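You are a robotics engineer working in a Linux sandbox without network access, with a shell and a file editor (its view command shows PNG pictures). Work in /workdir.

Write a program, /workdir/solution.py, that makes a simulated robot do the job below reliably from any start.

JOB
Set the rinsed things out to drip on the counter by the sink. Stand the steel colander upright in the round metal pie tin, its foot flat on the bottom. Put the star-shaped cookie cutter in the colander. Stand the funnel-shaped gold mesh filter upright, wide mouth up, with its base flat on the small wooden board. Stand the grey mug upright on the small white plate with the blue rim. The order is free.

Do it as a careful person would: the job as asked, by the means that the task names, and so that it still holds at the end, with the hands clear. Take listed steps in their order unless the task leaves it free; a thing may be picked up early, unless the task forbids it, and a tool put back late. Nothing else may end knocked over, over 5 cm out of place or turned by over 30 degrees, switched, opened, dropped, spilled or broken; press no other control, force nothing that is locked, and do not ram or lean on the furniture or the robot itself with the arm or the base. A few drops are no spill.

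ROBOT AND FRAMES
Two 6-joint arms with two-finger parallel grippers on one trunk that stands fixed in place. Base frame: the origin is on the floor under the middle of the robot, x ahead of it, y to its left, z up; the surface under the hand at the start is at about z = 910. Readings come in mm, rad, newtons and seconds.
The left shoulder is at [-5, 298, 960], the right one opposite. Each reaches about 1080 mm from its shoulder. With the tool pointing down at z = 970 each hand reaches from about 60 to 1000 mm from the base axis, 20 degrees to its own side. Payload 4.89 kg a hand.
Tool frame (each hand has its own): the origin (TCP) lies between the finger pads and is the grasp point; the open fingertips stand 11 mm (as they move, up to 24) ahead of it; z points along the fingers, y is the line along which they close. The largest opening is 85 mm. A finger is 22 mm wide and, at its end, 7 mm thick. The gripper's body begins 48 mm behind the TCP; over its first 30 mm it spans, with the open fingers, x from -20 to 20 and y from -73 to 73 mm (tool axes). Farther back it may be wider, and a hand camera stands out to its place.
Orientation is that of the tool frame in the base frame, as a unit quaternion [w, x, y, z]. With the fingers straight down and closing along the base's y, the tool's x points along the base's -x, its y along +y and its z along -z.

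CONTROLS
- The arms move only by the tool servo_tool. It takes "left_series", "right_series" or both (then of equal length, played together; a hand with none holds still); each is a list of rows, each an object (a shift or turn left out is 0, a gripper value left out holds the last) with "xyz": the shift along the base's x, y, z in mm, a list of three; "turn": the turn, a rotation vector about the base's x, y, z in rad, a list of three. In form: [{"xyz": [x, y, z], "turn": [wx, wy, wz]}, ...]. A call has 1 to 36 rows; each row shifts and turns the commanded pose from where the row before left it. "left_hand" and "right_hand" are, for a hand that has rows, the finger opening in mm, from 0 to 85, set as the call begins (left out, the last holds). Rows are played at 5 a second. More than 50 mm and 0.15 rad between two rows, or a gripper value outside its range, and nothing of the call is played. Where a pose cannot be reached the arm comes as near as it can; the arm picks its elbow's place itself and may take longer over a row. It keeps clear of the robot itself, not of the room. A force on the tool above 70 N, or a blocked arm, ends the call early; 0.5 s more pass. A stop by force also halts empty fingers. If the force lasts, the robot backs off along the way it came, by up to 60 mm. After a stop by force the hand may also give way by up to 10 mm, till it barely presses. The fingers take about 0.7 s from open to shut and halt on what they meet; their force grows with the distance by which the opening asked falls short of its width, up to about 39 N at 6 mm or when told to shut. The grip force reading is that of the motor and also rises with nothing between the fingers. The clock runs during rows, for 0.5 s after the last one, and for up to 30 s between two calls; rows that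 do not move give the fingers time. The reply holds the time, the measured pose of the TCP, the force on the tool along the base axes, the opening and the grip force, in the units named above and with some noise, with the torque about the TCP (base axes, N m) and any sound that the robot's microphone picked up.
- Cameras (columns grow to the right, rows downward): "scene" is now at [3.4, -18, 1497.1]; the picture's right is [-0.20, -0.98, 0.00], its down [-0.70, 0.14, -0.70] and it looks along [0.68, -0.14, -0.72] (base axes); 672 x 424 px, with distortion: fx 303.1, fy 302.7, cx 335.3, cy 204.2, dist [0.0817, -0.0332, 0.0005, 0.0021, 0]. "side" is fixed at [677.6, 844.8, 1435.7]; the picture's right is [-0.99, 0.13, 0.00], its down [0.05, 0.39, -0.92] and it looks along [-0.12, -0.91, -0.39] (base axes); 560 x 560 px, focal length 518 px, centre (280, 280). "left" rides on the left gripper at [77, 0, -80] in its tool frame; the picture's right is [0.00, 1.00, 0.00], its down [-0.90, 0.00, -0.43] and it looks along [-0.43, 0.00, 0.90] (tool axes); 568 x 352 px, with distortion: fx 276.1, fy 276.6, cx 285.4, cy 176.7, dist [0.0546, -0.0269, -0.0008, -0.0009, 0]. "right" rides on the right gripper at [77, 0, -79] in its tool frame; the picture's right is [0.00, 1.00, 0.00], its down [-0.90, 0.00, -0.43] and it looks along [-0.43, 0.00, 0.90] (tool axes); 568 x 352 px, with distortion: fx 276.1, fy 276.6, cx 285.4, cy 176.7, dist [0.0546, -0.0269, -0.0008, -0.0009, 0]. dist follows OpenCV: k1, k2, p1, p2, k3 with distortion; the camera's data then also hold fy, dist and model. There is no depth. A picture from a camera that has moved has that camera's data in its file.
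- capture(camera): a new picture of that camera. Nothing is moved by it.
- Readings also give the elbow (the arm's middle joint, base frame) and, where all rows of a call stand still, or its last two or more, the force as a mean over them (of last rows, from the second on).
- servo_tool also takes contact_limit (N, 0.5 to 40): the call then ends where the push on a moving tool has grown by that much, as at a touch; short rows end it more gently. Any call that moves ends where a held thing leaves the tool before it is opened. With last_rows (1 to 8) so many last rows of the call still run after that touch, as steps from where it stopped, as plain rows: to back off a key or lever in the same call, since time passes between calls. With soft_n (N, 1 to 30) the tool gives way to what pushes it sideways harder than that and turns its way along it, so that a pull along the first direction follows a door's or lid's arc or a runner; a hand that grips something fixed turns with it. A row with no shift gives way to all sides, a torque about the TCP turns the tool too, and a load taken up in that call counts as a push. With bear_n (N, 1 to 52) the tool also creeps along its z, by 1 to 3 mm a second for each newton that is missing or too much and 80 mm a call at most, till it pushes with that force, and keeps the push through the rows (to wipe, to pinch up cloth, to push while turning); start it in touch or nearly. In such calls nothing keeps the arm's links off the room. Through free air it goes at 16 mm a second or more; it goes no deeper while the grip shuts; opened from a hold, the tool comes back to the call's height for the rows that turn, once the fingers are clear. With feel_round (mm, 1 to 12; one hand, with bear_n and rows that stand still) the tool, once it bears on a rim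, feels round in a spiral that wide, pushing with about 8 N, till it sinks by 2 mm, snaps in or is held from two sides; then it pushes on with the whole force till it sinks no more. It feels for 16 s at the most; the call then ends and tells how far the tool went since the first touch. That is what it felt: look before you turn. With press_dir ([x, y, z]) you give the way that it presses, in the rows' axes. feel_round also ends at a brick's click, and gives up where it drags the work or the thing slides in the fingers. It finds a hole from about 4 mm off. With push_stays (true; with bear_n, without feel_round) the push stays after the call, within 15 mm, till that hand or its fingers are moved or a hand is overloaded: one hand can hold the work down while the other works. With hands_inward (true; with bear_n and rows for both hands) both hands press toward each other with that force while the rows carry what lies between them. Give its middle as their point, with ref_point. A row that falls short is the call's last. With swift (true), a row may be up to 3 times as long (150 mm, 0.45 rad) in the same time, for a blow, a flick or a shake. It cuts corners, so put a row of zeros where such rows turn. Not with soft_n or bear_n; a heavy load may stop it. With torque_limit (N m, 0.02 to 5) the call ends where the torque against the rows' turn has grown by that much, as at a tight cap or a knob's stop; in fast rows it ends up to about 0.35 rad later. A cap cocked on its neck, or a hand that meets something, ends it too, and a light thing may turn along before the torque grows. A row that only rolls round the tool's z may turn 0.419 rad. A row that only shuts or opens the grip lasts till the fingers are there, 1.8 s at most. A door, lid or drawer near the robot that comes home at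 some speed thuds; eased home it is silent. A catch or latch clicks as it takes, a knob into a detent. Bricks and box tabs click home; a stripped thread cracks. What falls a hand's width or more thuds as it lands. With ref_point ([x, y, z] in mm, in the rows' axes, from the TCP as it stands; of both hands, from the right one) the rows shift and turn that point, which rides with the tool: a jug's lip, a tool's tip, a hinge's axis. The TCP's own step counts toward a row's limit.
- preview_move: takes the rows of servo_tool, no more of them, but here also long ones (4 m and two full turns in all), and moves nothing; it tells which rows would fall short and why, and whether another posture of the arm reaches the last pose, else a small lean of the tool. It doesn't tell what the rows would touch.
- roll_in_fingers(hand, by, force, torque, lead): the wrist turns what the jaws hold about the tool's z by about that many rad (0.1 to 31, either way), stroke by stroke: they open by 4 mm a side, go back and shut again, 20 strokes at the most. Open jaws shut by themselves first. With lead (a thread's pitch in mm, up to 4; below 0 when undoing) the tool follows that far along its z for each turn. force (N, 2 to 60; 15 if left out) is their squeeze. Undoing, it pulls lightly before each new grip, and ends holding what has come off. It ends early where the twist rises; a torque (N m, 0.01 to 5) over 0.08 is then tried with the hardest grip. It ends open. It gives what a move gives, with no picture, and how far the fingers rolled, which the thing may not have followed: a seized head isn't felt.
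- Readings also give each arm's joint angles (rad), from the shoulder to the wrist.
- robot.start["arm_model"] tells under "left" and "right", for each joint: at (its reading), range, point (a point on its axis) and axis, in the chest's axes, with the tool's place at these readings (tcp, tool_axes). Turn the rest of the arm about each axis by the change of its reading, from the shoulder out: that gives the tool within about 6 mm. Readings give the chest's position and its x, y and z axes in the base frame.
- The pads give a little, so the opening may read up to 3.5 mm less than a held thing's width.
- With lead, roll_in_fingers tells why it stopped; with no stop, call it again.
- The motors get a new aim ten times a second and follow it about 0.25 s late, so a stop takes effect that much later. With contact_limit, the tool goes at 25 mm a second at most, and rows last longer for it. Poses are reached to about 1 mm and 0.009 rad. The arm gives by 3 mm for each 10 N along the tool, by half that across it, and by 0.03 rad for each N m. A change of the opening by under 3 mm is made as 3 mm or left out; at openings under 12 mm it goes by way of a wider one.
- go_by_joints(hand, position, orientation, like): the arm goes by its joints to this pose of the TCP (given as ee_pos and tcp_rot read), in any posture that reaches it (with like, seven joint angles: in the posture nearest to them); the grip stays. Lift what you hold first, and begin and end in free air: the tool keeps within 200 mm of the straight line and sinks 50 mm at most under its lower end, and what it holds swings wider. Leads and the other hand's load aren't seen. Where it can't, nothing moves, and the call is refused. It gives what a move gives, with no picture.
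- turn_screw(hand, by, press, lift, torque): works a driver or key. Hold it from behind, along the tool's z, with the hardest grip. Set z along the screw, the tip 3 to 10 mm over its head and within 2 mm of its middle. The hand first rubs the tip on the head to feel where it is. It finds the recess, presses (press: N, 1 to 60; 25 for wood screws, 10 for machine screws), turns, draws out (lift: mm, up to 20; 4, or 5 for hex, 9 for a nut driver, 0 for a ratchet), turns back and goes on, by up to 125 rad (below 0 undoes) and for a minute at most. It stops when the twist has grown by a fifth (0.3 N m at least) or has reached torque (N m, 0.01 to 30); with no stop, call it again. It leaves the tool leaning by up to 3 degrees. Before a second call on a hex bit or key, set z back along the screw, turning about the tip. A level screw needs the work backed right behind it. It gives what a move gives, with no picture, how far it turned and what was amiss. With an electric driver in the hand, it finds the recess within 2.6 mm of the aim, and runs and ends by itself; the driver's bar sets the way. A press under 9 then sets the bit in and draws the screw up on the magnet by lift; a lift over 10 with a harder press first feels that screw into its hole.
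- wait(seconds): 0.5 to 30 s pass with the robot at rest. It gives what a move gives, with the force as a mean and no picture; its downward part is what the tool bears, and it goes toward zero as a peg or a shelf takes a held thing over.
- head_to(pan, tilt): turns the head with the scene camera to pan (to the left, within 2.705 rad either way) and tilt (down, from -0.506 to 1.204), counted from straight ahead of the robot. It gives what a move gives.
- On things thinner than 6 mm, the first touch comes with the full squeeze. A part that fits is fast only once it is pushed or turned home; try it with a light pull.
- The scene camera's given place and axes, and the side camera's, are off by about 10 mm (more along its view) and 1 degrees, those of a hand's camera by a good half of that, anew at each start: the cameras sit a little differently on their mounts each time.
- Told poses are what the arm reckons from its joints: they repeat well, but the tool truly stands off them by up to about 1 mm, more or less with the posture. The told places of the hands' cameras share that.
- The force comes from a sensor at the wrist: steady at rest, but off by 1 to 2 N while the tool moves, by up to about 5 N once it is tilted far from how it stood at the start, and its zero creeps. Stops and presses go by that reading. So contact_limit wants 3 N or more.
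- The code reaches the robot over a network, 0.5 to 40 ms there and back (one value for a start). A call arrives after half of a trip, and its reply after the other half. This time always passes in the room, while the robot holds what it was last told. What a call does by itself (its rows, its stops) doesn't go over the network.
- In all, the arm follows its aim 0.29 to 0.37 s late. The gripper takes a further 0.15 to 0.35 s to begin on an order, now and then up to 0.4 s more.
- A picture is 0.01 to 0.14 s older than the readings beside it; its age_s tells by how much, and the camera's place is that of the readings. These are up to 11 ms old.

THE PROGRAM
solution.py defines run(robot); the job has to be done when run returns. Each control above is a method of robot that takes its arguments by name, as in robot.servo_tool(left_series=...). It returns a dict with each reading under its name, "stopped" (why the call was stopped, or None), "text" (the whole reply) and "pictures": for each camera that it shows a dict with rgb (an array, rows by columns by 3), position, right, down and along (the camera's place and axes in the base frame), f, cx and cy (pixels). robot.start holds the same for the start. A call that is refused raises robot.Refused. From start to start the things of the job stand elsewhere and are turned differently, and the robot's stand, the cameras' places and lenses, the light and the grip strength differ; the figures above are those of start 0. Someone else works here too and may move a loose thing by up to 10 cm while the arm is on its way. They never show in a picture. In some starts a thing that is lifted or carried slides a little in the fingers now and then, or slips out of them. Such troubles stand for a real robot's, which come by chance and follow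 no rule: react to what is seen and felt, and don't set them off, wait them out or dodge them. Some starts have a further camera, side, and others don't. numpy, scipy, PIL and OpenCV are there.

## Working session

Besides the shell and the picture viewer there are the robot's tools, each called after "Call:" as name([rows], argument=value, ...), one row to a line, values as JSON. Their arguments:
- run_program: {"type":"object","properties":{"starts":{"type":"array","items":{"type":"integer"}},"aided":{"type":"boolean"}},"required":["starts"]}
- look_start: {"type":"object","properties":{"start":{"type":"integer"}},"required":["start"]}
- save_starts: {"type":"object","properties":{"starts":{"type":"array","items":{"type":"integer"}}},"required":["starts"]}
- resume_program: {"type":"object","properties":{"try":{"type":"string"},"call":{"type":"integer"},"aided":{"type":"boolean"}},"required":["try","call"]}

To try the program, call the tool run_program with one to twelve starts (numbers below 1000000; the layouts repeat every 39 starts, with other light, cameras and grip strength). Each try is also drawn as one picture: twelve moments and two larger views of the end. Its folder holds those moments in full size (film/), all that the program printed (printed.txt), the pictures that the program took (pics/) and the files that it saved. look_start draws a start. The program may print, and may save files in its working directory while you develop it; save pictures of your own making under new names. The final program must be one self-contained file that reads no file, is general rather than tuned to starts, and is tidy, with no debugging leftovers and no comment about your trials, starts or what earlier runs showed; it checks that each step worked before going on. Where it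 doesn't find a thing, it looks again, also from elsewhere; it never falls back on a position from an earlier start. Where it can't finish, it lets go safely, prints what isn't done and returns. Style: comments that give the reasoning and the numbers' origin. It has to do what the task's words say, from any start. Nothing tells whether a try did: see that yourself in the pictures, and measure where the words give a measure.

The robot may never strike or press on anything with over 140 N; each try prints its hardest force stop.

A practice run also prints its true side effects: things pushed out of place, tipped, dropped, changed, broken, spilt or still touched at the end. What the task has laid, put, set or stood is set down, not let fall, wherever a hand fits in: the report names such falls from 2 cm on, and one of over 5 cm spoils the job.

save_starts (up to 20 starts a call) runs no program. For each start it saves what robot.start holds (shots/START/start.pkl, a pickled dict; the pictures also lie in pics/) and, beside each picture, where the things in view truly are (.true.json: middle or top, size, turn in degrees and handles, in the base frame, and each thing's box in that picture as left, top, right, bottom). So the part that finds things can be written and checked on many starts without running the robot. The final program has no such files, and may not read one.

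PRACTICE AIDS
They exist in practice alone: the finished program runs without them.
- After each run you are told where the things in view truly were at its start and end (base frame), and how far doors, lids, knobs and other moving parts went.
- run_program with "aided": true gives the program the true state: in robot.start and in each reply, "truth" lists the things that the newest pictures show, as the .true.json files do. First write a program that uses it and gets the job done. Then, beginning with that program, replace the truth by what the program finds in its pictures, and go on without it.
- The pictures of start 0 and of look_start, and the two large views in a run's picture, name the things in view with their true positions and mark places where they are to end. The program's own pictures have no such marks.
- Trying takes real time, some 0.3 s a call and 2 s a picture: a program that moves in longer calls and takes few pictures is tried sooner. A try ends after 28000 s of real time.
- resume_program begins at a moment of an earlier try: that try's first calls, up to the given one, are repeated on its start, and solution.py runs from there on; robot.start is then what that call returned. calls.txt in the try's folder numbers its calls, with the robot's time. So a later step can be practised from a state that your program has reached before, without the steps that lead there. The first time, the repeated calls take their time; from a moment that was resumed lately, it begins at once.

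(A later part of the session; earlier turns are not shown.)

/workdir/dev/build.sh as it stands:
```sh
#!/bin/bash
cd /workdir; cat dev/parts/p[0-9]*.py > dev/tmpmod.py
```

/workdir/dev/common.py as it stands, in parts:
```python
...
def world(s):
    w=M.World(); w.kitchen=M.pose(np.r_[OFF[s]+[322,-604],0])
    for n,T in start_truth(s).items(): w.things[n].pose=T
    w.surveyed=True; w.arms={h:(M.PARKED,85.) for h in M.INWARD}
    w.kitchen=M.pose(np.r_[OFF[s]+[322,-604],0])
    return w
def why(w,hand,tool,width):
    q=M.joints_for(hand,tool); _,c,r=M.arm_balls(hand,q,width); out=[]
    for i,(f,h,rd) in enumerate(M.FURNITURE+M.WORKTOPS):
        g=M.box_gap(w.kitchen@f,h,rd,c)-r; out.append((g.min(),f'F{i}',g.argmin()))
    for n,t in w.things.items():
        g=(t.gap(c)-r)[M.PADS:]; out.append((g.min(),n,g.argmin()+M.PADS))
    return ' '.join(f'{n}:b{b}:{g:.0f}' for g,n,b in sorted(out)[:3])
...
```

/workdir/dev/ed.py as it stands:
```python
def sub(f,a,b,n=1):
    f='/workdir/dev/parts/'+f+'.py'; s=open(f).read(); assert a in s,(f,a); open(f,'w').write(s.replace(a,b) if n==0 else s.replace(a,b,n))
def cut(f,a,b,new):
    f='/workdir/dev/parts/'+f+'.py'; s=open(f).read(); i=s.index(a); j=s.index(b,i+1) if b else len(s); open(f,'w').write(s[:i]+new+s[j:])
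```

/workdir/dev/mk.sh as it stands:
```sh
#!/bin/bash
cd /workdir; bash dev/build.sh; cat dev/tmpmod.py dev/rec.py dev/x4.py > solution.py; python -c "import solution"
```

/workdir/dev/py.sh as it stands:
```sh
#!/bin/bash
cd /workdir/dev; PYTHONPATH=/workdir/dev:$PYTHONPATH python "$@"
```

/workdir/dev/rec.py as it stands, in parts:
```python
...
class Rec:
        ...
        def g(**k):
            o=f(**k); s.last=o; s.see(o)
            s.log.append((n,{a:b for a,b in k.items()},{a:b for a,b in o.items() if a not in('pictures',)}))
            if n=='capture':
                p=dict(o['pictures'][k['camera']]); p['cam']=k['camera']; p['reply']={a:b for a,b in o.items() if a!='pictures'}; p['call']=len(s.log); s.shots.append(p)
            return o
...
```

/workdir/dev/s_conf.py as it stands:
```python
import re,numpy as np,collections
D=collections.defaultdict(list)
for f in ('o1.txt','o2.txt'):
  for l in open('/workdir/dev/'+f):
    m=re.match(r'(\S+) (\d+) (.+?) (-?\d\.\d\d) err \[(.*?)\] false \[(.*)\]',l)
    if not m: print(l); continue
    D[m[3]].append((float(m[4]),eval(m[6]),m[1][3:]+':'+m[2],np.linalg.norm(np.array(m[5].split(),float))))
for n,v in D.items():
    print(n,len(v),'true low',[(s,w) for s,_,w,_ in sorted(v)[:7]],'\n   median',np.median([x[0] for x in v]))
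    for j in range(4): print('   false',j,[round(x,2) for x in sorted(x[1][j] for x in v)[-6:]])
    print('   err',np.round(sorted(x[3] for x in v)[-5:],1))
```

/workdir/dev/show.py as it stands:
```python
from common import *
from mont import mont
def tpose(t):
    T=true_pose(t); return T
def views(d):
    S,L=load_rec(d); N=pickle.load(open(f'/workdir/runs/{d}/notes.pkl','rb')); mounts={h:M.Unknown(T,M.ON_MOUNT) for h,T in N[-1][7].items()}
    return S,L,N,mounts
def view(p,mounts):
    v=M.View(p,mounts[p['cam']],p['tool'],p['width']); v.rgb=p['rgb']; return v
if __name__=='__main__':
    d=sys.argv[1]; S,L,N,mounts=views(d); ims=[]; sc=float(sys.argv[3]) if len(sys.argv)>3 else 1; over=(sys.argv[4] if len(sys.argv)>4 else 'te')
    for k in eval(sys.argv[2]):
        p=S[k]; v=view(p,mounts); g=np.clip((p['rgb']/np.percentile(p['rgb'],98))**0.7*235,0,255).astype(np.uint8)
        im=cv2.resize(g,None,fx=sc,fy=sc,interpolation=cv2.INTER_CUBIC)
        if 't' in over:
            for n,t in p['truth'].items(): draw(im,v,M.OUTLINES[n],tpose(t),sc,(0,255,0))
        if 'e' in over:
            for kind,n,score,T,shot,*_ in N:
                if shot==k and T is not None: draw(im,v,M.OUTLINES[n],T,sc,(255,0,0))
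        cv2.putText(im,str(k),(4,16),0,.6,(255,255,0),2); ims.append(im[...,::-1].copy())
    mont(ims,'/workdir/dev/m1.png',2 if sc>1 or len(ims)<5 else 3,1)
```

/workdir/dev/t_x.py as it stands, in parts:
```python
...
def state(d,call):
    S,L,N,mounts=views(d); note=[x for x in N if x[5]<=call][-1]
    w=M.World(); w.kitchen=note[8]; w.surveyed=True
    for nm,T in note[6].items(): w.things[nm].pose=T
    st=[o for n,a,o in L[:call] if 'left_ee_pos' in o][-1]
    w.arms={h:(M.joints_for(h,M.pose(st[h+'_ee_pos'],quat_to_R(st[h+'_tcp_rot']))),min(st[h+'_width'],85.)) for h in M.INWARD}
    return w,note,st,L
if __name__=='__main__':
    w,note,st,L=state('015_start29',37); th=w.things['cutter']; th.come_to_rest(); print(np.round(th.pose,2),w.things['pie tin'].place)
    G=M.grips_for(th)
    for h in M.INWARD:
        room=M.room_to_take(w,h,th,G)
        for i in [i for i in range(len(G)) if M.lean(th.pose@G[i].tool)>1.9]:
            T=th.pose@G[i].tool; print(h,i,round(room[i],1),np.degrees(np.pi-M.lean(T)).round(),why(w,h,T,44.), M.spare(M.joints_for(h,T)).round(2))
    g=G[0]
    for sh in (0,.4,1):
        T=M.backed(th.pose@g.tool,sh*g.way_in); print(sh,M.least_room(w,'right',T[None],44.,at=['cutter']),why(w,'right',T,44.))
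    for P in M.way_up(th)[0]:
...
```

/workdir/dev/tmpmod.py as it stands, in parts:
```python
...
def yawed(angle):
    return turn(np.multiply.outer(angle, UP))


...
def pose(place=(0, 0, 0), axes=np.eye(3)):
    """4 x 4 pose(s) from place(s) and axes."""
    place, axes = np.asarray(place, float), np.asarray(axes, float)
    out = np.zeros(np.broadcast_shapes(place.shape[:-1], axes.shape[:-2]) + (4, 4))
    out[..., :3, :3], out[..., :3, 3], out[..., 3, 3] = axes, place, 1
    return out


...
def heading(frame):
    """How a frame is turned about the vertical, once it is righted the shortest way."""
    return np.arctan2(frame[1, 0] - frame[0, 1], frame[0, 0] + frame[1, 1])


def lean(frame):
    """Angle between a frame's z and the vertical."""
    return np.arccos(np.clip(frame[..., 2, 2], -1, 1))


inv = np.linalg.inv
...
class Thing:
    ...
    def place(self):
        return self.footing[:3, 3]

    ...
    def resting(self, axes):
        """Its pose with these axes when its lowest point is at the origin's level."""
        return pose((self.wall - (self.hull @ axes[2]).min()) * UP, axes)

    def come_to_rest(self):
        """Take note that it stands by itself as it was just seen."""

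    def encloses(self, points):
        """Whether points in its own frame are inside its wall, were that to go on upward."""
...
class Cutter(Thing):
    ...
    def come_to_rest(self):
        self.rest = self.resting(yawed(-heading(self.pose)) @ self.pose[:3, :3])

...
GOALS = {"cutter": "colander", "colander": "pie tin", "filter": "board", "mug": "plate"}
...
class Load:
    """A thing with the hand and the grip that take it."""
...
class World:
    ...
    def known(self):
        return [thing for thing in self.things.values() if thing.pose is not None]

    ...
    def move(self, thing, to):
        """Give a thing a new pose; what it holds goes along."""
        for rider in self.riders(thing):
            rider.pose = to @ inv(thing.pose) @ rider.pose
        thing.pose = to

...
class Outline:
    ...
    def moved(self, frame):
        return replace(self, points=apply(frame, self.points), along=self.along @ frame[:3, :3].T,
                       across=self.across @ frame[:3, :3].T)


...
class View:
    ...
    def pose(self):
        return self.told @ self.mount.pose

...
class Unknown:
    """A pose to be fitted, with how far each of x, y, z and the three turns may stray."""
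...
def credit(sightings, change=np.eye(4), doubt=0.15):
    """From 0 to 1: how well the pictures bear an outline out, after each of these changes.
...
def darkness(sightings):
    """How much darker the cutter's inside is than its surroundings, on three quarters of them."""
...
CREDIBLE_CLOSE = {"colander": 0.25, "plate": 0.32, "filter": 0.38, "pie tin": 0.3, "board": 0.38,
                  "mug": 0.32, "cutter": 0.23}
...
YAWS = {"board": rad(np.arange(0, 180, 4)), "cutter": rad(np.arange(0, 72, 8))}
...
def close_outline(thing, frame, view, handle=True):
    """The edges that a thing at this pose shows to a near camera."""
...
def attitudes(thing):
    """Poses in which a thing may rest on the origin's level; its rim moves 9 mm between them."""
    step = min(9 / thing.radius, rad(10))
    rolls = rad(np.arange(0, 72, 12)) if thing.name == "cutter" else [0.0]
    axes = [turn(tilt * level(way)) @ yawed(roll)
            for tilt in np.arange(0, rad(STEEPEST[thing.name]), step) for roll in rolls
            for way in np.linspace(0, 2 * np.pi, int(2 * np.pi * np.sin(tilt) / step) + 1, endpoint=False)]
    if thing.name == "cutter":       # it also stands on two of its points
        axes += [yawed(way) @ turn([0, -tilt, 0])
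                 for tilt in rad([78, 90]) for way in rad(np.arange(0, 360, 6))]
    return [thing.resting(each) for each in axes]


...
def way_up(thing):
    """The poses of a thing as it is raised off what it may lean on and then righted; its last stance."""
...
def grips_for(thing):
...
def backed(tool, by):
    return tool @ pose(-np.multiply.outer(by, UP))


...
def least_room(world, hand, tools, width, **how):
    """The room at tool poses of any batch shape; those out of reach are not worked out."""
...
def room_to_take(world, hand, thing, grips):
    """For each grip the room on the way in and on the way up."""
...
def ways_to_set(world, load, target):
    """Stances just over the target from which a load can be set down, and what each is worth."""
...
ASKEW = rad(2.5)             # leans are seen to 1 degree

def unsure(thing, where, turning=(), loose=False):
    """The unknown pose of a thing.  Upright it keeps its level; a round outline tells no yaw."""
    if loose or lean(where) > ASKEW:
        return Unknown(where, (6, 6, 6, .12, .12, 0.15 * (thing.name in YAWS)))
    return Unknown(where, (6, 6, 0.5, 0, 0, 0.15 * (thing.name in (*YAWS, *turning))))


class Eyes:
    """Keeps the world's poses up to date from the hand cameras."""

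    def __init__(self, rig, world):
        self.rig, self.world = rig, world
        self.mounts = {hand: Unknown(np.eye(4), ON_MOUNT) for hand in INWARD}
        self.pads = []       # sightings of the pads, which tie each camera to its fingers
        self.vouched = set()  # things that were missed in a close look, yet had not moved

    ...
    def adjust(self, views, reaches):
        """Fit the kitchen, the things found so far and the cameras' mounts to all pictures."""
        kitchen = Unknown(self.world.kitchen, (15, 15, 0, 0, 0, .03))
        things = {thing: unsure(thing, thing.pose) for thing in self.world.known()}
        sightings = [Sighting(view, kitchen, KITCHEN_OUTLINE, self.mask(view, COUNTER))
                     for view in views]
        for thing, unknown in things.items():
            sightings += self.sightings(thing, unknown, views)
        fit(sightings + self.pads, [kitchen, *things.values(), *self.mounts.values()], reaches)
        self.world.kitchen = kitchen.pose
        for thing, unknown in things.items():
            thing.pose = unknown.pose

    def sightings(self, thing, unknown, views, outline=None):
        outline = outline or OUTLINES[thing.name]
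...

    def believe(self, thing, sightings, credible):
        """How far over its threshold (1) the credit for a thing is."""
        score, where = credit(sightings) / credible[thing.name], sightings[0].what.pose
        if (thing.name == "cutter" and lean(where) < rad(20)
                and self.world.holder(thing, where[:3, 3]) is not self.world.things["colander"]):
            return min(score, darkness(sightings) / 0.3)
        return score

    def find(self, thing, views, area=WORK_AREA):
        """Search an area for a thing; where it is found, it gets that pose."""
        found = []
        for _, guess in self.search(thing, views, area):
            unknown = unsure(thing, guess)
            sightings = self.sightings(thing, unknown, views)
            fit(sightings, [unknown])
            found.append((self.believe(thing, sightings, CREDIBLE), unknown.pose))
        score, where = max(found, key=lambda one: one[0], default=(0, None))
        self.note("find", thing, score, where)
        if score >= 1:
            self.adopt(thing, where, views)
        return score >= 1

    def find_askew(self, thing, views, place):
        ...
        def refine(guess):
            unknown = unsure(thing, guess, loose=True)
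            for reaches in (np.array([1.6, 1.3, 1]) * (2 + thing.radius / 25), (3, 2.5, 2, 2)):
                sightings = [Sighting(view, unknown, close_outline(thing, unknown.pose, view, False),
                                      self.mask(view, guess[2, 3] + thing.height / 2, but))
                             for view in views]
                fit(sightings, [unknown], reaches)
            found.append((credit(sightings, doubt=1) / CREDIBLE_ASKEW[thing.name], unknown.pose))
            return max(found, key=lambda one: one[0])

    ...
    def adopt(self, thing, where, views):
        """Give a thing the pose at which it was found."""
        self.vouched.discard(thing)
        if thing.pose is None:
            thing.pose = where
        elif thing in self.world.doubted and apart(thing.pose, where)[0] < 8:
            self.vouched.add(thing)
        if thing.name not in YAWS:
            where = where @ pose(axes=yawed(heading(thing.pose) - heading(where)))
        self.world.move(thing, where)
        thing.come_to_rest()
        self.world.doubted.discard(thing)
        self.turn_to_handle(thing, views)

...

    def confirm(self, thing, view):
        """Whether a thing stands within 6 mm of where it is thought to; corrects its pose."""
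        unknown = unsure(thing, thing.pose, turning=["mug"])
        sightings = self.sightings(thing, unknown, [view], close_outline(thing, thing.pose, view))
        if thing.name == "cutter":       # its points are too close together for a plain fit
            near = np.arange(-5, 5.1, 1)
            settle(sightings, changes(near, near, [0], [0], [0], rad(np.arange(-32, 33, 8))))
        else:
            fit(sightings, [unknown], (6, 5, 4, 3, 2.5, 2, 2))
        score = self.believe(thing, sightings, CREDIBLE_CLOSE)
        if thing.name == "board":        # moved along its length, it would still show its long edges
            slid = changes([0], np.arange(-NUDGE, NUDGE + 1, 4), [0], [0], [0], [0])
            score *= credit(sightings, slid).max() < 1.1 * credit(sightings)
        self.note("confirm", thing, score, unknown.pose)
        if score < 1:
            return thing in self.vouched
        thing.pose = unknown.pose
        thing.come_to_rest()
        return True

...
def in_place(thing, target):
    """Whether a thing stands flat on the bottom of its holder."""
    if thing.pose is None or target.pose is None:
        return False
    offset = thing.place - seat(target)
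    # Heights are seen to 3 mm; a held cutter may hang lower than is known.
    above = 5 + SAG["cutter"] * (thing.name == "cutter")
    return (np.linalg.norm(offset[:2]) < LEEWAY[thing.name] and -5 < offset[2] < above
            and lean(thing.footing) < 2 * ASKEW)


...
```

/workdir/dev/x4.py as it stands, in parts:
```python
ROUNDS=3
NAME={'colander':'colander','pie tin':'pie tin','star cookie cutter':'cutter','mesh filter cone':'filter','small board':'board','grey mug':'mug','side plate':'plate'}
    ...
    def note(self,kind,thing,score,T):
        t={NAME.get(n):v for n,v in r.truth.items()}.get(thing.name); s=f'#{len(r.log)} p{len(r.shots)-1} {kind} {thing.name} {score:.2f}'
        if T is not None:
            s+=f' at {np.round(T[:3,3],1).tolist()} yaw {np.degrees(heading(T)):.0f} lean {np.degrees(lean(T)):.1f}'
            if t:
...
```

```bash
cd /workdir/dev && cat > /tmp/e.py <<'E'
from ed import *
cut('p7_eyes','def unsure(','class Eyes','''def unsure(thing, where, turning=()):
    """The unknown pose of a thing that keeps its level; a round outline tells no yaw."""
    return Unknown(where, (6, 6, 0.5, 0, 0, 0.15 * (thing.name in (*YAWS, *turning))))


''')
sub('p7_eyes','unknown = unsure(thing, guess, loose=True)','unknown = Unknown(guess, (6, 6, 6, .12, .12, 0.15 * (thing.name in YAWS)))')
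cut('p7_eyes','    def believe(','    def find(','''    def believe(self, thing, sightings, credible, flat=True):
        """How far over its threshold (1) the credit for a thing is."""
        score = credit(sightings) / credible[thing.name]
        holder = self.world.holder(thing, sightings[0].what.pose[:3, 3])
        if thing.name == "cutter" and flat and holder is not self.world.things["colander"]:
            return min(score, darkness(sightings) / 0.3)
        return score

''')
cut('p7_eyes','    def confirm(','        if thing.name == "cutter":       # its points','''    def confirm(self, thing, view):
        """Whether a thing stands within 6 mm of where it is thought to; corrects its place.

        One picture tells little about a lean or a height, so these are kept.
        """
        spot, upright = pose(thing.pose[:3, 3], yawed(heading(thing.pose))), lean(thing.pose) < ASKEW
        attitude, unknown = inv(spot) @ thing.pose, unsure(thing, spot, ["mug"] * bool(upright))
        sightings = self.sightings(thing, unknown, [view],
                                   close_outline(thing, thing.pose, view).moved(attitude))
''')
sub('p7_eyes','self.believe(thing, sightings, CREDIBLE_CLOSE)','self.believe(thing, sightings, CREDIBLE_CLOSE, upright)')
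sub('p7_eyes','''        self.note("confirm", thing, score, unknown.pose)''','''        self.note("confirm", thing, score, unknown.pose @ attitude)''')
sub('p7_eyes','''        thing.pose = unknown.pose
        thing.come_to_rest()
''','''        thing.pose = unknown.pose @ attitude
''')
sub('p7_eyes','''        self.world.move(thing, where)
        thing.come_to_rest()
''','''        if thing.name == "cutter":
            thing.rest = thing.resting(yawed(-heading(where)) @ where[:3, :3])
        self.world.move(thing, where)
''')
sub('p2_world','''    def come_to_rest(self):
        """Take note that it stands by itself as it was just seen."""

''','')
sub('p2_world','''    def come_to_rest(self):
        self.rest = self.resting(yawed(-heading(self.pose)) @ self.pose[:3, :3])

''','')
sub('p8_job','''    # Heights are seen to 3 mm; a held cutter may hang lower than is known.
''','''    # Heights are seen to 3 mm; a held cutter may hang lower than is known.  What is
    # reckoned 10 mm under the bottom has been lowered in vain.
''')
sub('p8_job','-5 < offset[2] < above','-10 < offset[2] < above')
E
./py.sh /tmp/e.py; bash build.sh; grep -n -E "filter" ../runs/016_start33/trace.txt | sed -E 's/, / /g' | cut -c1-150 | tail -4; grep -n -B6 -A3 "left the tool" ../runs/016_start33/trace.txt | sed -E 's/, / /g' | cut -c1-150; grep -E "cutter" ../runs/016_start36/trace.txt | sed -E 's/, / /g' | cut -c1-150 | head -24
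```

```text
131:#123 p48 load filter 2.35 at [704.6 -267.3 932.5] yaw 3 lean 0.2 err [1.7 1.7 0.0] true yaw -75 tilt 1
133:#125 p49 load filter 2.36 at [705.1 -266.8 943.4] yaw 3 lean 0.2 err [2.0 2.2 -0.1] true yaw -75 tilt 0
135:#127 p50 load filter 2.40 at [724.4 -317.7 943.5] yaw -5 lean 0.0 err [1.4 2.3 0.0] true yaw -86 tilt 1
148:#143 p53 askew filter 1.29 at [711.7 -302.4 926.7] yaw -7 lean 64.2 err [0.3 1.1 -3.3] true yaw -101 tilt 65
177-#173 t323.3 r n8 {'contact_limit': 4.0} -> [806.1 120.3 1035.7] F[2.2 0.4 -1.2] w33.7  
178-#174 p63 confirm mug 1.36 at [826.4 130.9 929.8] yaw -110 lean 22.9 err [-1.2 0.3 0.5] true yaw -110 tilt 22
179-#175 t324.8 r n1 {'right_hand': 0.0} -> [806.2 120.8 1035.5] F[2.4 2.0 -0.8] w7.0  
180-#176 p64 load mug 1.42 at [823.9 128.1 927.2] yaw -113 lean 20.3 err [-1.2 0.5 -0.3] true yaw -114 tilt 21
181-#177 t327.0 r n7  -> [805.7 120.3 1069.2] F[2.4 0.4 -4.9] w7.0  
182-#178 p65 load mug 2.26 at [824.0 128.6 960.4] yaw -113 lean 21.1 err [-0.4 0.4 -1.5] true yaw -114 tilt 21
183:#179 t329.4 r n12  -> [805.8 151.9 1065.2] F[2.6 0.5 -0.7] w0.0 stopped in row 10 (right hand): the held thing left the tool; the commanded pose i
184-#180 t330.8 r n1 {'right_hand': 34.0} -> [805.8 151.8 1065.3] F[2.4 0.3 -0.7] w34.0  
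185-#181 t333.5 r n8 {'contact_limit': 8.0} -> [774.4 139.8 1093.9] F[2.7 0.1 -1.0] w34.0  
186-#182 t335.5 r n6 {'right_hand': 85.0} -> [625.6 129.1 1159.3] F[2.2 0.7 -0.9] w85.1  
#18 p7 find cutter 1.87 at [438.8 -536.5 910.0] yaw 63 lean 0.0 err [2.8 -1.5 -0.0] true yaw 135 tilt 0
#25 p9 confirm cutter 1.97 at [438.6 -536.6 909.9] yaw 63 lean 0.0 err [2.6 -1.6 -0.1] true yaw 135 tilt 0
#27 p10 confirm cutter 2.37 at [438.7 -536.7 910.0] yaw 63 lean 0.0 err [2.7 -1.7 -0.0] true yaw 135 tilt 0
#29 p11 load cutter 1.00 at [438.7 -536.9 910.3] yaw 63 lean 0.1 err [2.8 -1.9 0.3] true yaw 135 tilt 0
#31 p12 load cutter 1.00 at [438.5 -536.6 939.0] yaw 63 lean 0.1 err [3.6 -1.6 -0.0] true yaw 135 tilt 0
#33 p13 load cutter 1.00 at [438.6 -536.9 973.4] yaw 63 lean 0.1 err [2.7 -1.9 0.4] true yaw 135 tilt 0
#35 p14 load cutter 1.00 at [429.7 -448.0 1003.0] yaw 63 lean 0.1 err [2.8 -2.0 -0.0] true yaw 135 tilt 0
#37 p15 load cutter 1.00 at [420.3 -357.9 1033.6] yaw 64 lean 0.3 err [3.3 -2.0 0.6] true yaw 136 tilt 1
#39 p16 load cutter 1.00 at [412.1 -268.3 1064.3] yaw 63 lean 0.2 err [3.1 -1.3 0.3] true yaw 135 tilt 0
#41 p17 load cutter 1.00 at [406.2 -212.1 1064.8] yaw 63 lean 0.5 err [3.1 -1.1 -0.2] true yaw 135 tilt 1
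#51 p20 askew cutter 0.56 at [400.7 -171.9 942.8] yaw -88 lean 73.3 err [-98.8 4.7 25.7] true yaw -58 tilt 180
#51 p20 find cutter 2.54 at [498.6 -164.1 910.0] yaw 14 lean 0.0 err [-0.4 2.9 0.0] true yaw -58 tilt 180
#56 p21 confirm cutter 1.88 at [498.4 -162.6 909.9] yaw 14 lean 0.0 err [-0.6 4.4 -0.1] true yaw -58 tilt 180
#58 p22 confirm cutter 0.00 at [494.8 -168.6 909.9] yaw -18 lean 0.0 err [-4.2 -1.6 -0.1] true yaw -58 tilt 180
#68 p25 askew cutter 0.59 at [511.6 -156.2 933.6] yaw 130 lean 80.7 err [19.5 3.8 15.2] true yaw -58 tilt 180
#68 p25 find cutter 2.30 at [498.2 -163.8 909.9] yaw 15 lean 0.0 err [-0.8 3.2 -0.1] true yaw -58 tilt 180
#72 p26 confirm cutter 2.10 at [498.3 -163.0 909.7] yaw 14 lean 0.0 err [-0.7 4.0 -0.3] true yaw -58 tilt 180
#74 p27 confirm cutter 0.00 at [494.7 -169.1 909.7] yaw -18 lean 0.0 err [-4.3 -2.1 -0.3] true yaw -58 tilt 180
#76 p28 load cutter 1.00 at [498.5 -163.0 910.0] yaw 14 lean 0.2 err [-2.5 2.0 0.0] true yaw -59 tilt 180
#78 p29 load cutter 1.00 at [498.6 -163.0 939.2] yaw 14 lean 0.1 err [-2.4 2.0 0.2] true yaw -59 tilt 180
#80 p30 load cutter 1.00 at [456.5 -186.1 939.7] yaw 2 lean 0.3 err [-1.4 2.9 -0.3] true yaw -71 tilt 180
#82 p31 load cutter 1.00 at [414.4 -211.1 940.1] yaw -10 lean 0.1 err [-0.6 2.9 0.1] true yaw -84 tilt 180
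#84 p32 load cutter 1.00 at [350.6 -241.4 980.1] yaw -11 lean 0.1 err [-1.4 2.6 0.1] true yaw -85 tilt 180
#86 p33 load cutter 1.00 at [299.0 -264.3 1054.7] yaw -13 lean 0.1 err [-1.0 2.7 -0.3] true yaw -86 tilt 180
```

```bash
cd /workdir/dev && python - <<'E'
s=open('/workdir/dev/t_x.py').read()
s=s[:s.index("if __name__")]+'''if __name__=='__main__':
    w,note,st,L=state(sys.argv[1],int(sys.argv[2])); th=w.things[sys.argv[3]]; tg=w.things[M.GOALS[th.name]]
    if len(sys.argv)>4: th.pose=note[3]
    print(np.round(th.pose[:3,2:].T,2),{n:t.place[:2].round().tolist() for n,t in w.things.items()},w.kitchen[:2,3])
    G=M.grips_for(th)
    for h in M.INWARD:
        room=M.room_to_take(w,h,th,G); tools=th.pose@np.array([g.tool for g in G]); r0=M.least_room(w,h,tools,G[0].opening,at=[th.name])
        for i in np.argsort(-np.maximum(room,r0-30))[:6]:
            T=tools[i]; print(h,i,round(room[i],1),round(r0[i],1),np.degrees(np.pi-M.lean(T)).round(),why(w,h,T,G[i].opening),'|',why(w,h,M.backed(T,G[i].way_in),G[i].opening),'| up',why(w,h,M.way_up(th)[0][-1]@G[i].tool,30.),'| set', round(M.ways_to_set(w,M.Load(th,h,G[i]),tg)[1].max(),1))
'''
open('/workdir/dev/t_x.py','w').write(s)
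E
./py.sh t_x.py 016_start33 150 filter note | cut -c1-220
```

```text
[[  0.   -0.    1. ]
 [857.9 214.1 921.6]] {'colander': [435.0, -401.0], 'pie tin': [440.0, -398.0], 'cutter': [437.0, -402.0], 'filter': [858.0, 214.0], 'board': [787.0, -473.0], 'mug': [858.0, 214.0], 'plate': [767.0, -8.0]} [ 322.3 -653.4
left 378 -5.9 -5.9 26.0 mug:b24:-5 filter:b42:18 F11:b81:19 | F1:b66:1 mug:b30:29 F2:b66:30 | up mug:b24:5 F11:b81:19 filter:b42:22 | set -inf
left 379 -5.9 -5.9 26.0 mug:b42:-5 filter:b24:18 F11:b81:19 | F1:b66:1 mug:b36:29 F2:b66:30 | up mug:b42:5 F11:b81:19 filter:b24:22 | set -inf
left 365 -6.0 -6.0 26.0 mug:b42:-5 F11:b81:12 filter:b24:18 | F11:b81:28 mug:b36:29 F1:b66:33 | up mug:b42:5 F11:b81:12 filter:b24:22 | set -inf
left 364 -6.0 -6.0 26.0 mug:b24:-5 F11:b81:12 filter:b42:18 | F11:b81:28 mug:b30:29 F1:b66:33 | up mug:b24:5 F11:b81:12 filter:b42:22 | set -inf
left 408 -6.0 -5.7 32.0 mug:b24:-5 F9:b52:14 filter:b25:17 | F1:b66:18 F9:b52:30 mug:b24:31 | up mug:b24:3 F9:b52:4 filter:b36:20 | set -inf
left 409 -6.0 -5.7 32.0 mug:b42:-5 filter:b43:17 F11:b81:25 | F1:b66:18 mug:b42:31 F11:b81:46 | up mug:b42:3 filter:b30:20 F11:b81:25 | set -inf
right 378 -5.9 -5.9 26.0 mug:b24:-5 filter:b36:18 F16:b12:36 | F1:b66:1 mug:b30:29 F2:b66:30 | up mug:b24:5 filter:b42:22 F1:b66:23 | set -inf
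right 379 -5.9 -5.9 26.0 mug:b42:-5 filter:b30:18 F16:b8:36 | F1:b66:1 mug:b36:29 F2:b66:30 | up mug:b42:5 filter:b24:22 F1:b66:23 | set -inf
right 365 -6.0 -6.0 26.0 mug:b42:-5 filter:b24:18 F16:b8:36 | mug:b36:29 F1:b66:33 filter:b24:51 | up mug:b42:5 filter:b24:22 F9:b41:38 | set -inf
right 364 -6.0 -6.0 26.0 mug:b24:-5 filter:b42:18 F16:b12:36 | mug:b30:29 F1:b66:33 filter:b42:51 | up mug:b24:5 filter:b42:22 F9:b35:38 | set -inf
right 409 -6.0 -5.7 32.0 mug:b42:-5 filter:b43:17 F16:b8:35 | F1:b66:18 mug:b42:31 F2:b66:48 | up mug:b42:3 filter:b30:20 F1:b66:39 | set 15.9
right 408 -6.0 -5.7 32.0 mug:b24:-5 F9:b52:14 filter:b25:17 | F1:b66:18 F9:b52:30 mug:b24:31 | up mug:b24:3 F9:b52:4 filter:b36:20 | set 15.9
```

```bash
cd /workdir/dev && ./py.sh t_x.py 016_start33 150 filter | cut -c1-220
```

```text
[[  -0.4    0.8    0.4]
 [ 711.7 -302.4  926.7]] {'colander': [435.0, -401.0], 'pie tin': [440.0, -398.0], 'cutter': [437.0, -402.0], 'filter': [712.0, -302.0], 'board': [787.0, -473.0], 'mug': [858.0, 214.0], 'plate': [767.0, -8.0]} [ 322.3 -6
left 15 -inf 26.3 58.0 filter:b24:18 F14:b12:39 plate:b63:62 | filter:b30:51 F14:b12:64 mug:b81:75 | up filter:b52:13 F14:b0:19 F1:b63:30 | set -inf
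left 364 -inf 26.3 39.0 filter:b42:18 F1:b66:36 F14:b8:60 | F1:b66:-0 F2:b66:27 filter:b36:51 | up F14:b20:2 filter:b47:34 F1:b81:45 | set -inf
left 365 -inf 26.3 39.0 filter:b24:18 F1:b66:36 F14:b12:60 | F1:b66:-0 F2:b66:27 filter:b30:51 | up F14:b0:2 colander:b53:12 filter:b29:34 | set -inf
left 379 -inf 26.3 41.0 filter:b24:18 F1:b66:45 F14:b12:57 | F1:b66:9 F2:b66:36 filter:b24:51 | up F14:b0:2 colander:b53:23 filter:b35:36 | set -inf
left 378 -inf 26.3 41.0 filter:b42:18 F1:b66:45 F14:b8:57 | F1:b66:9 F2:b66:36 filter:b42:51 | up F14:b20:2 filter:b41:36 F1:b82:45 | set -inf
left 407 -inf 26.3 48.0 filter:b30:18 F14:b12:49 F1:b66:80 | F1:b66:48 filter:b24:51 F2:b66:75 | up F14:b0:7 F1:b83:42 filter:b50:45 | set -inf
right 250 1.3 1.3 33.0 colander:b63:1 filter:b31:15 F14:b12:17 | colander:b47:6 filter:b30:45 F14:b12:56 | up colander:b41:37 F1:b66:39 filter:b24:58 | set 17.9
right 251 1.3 1.3 33.0 colander:b63:1 filter:b37:15 F14:b8:17 | colander:b29:6 filter:b36:45 F14:b8:56 | up colander:b35:37 F1:b66:39 filter:b42:58 | set 12.9
right 364 -58.0 26.3 39.0 filter:b42:18 F1:b66:36 F14:b8:60 | F1:b66:-0 F2:b66:27 filter:b42:51 | up F1:b63:-34 F2:b63:-7 F4:b81:52 | set -inf
right 378 -53.0 26.3 41.0 filter:b36:18 F1:b66:45 F14:b8:57 | F1:b66:9 F2:b66:36 filter:b42:51 | up F1:b63:-39 F2:b63:-12 F0:b66:40 | set -inf
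right 392 -49.1 26.3 44.0 filter:b36:18 F14:b8:54 F1:b79:58 | F1:b66:26 F2:b79:47 filter:b36:51 | up F1:b63:-43 F2:b63:-16 F0:b66:20 | set -inf
right 350 -59.1 26.3 39.0 filter:b42:18 F1:b66:37 F14:b0:61 | F1:b66:9 F2:b66:26 filter:b36:51 | up F1:b63:-27 F2:b63:-0 F4:b81:27 | set -inf
```

```bash
cd /workdir/dev && (./py.sh t_conf.py "[os.path.basename(d) for d in sorted(glob.glob('/workdir/runs/013_*'))]" > o1.txt 2>&1 &  ./py.sh t_conf.py "[os.path.basename(d) for d in sorted(glob.glob('/workdir/runs/012_*'))]" > o2.txt 2>&1; wait); python s_conf.py | cut -c1-200 | grep -v "false [01]"; sed -i 's/^ROUNDS=3//' x4.py; bash mk.sh; tail -c 300 ../solution.py
```

```text
cutter 98 true low [(0.0, '_start34:8'), (0.0, '_start35:9'), (1.15, '_start7:8'), (1.15, '_start18:8'), (1.17, '_start26:20'), (1.17, '_start27:49'), (1.18, '_start14:50')] 
   median 1.72
   false 2 [0.71, 0.72, 0.74, 0.75, 0.81, 0.86]
   false 3 [0.67, 0.7, 0.82, 0.98, 0.99, 1.01]
   err [2.1 2.1 2.2 2.2 2.2]
colander 138 true low [(1.14, '_start25:22'), (1.16, '_start35:25'), (1.27, '_start25:55'), (1.27, '_start15:22'), (1.32, '_start9:53'), (1.33, '_start14:22'), (1.42, '_start27:22')] 
   median 2.17
   false 2 [0.55, 0.56, 0.57, 0.59, 0.59, 0.69]
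   false 3 [0.37, 0.37, 0.41, 0.43, 0.43, 0.48]
   err [1.6 1.6 1.8 1.9 2.8]
pie tin 71 true low [(0.0, '_start23:61'), (0.0, '_start7:56'), (0.0, '_start17:47'), (0.0, '_start32:48'), (0.0, '_start25:56'), (0.0, '_start15:51'), (0.0, '_start22:51')] 
   median 1.6
   false 2 [0.63, 0.64, 0.64, 0.66, 0.68, 0.89]
   false 3 [0.46, 0.46, 0.54, 0.54, 0.66, 0.86]
   err [2.4 2.4 2.5 2.5 2.8]
filter 93 true low [(1.17, '_start20:61'), (1.27, '_start29:51'), (1.28, '_start30:53'), (1.33, '_start27:51'), (1.35, '_start7:57'), (1.41, '_start9:37'), (1.42, '_start9:55')] 
   median 1.69
   false 2 [0.48, 0.48, 0.49, 0.49, 0.55, 0.63]
   false 3 [0.33, 0.34, 0.35, 0.38, 0.43, 0.5]
   err [3.  3.2 3.3 3.3 3.3]
board 69 true low [(0.0, '_start20:45'), (1.25, '_start33:36'), (1.27, '_start34:37'), (1.36, '_start27:39'), (1.41, '_start7:44'), (1.43, '_start20:44'), (1.44, '_start27:38')] 
   median 1.68
   false 2 [1.37, 1.42, 1.43, 1.49, 1.57, 1.64]
   false 3 [1.23, 1.29, 1.36, 1.36, 1.56, 1.6]
   err [4.2 4.3 5.  5.3 6. ]
mug 96 true low [(0.17, '_start23:52'), (0.27, '_start23:48'), (0.93, '_start23:47'), (1.0, '_start23:51'), (1.26, '_start16:41'), (1.35, '_start16:42'), (1.38, '_start30:50')] 
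   median 1.7149999999999999
   false 2 [0.87, 0.9, 1.0, 1.01, 1.25, 1.42]
   false 3 [0.75, 0.86, 0.87, 0.9, 0.95, 0.98]
   err [2.6 2.8 3.2 3.7 4.3]
plate 69 true low [(1.65, '_start32:44'), (1.65, '_start35:48'), (1.74, '_start23:57'), (1.76, '_start30:48'), (1.77, '_start33:43'), (1.78, '_start27:46'), (1.84, '_start26:49')] 
   median 2.1
   false 2 [0.15, 0.16, 0.19, 0.19, 0.21, 0.3]
   false 3 [0.15, 0.16, 0.2, 0.23, 0.31, 0.36]
   err [2.4 2.4 2.4 4.  4.7]
 n{len(tools)} {o if o else ''} -> {R[hand+'_ee_pos']} F{R[hand+'_contact_force']} w{R[hand+'_width']} {st or ''} {R.get('sound') or ''}")
    Rig.play=play2
    try: _run(r)
    finally:
        r.save(); pickle.dump(notes,open('notes.pkl','wb')); open('trace.txt','w').write('\n'.join(lines)+'\n')
```

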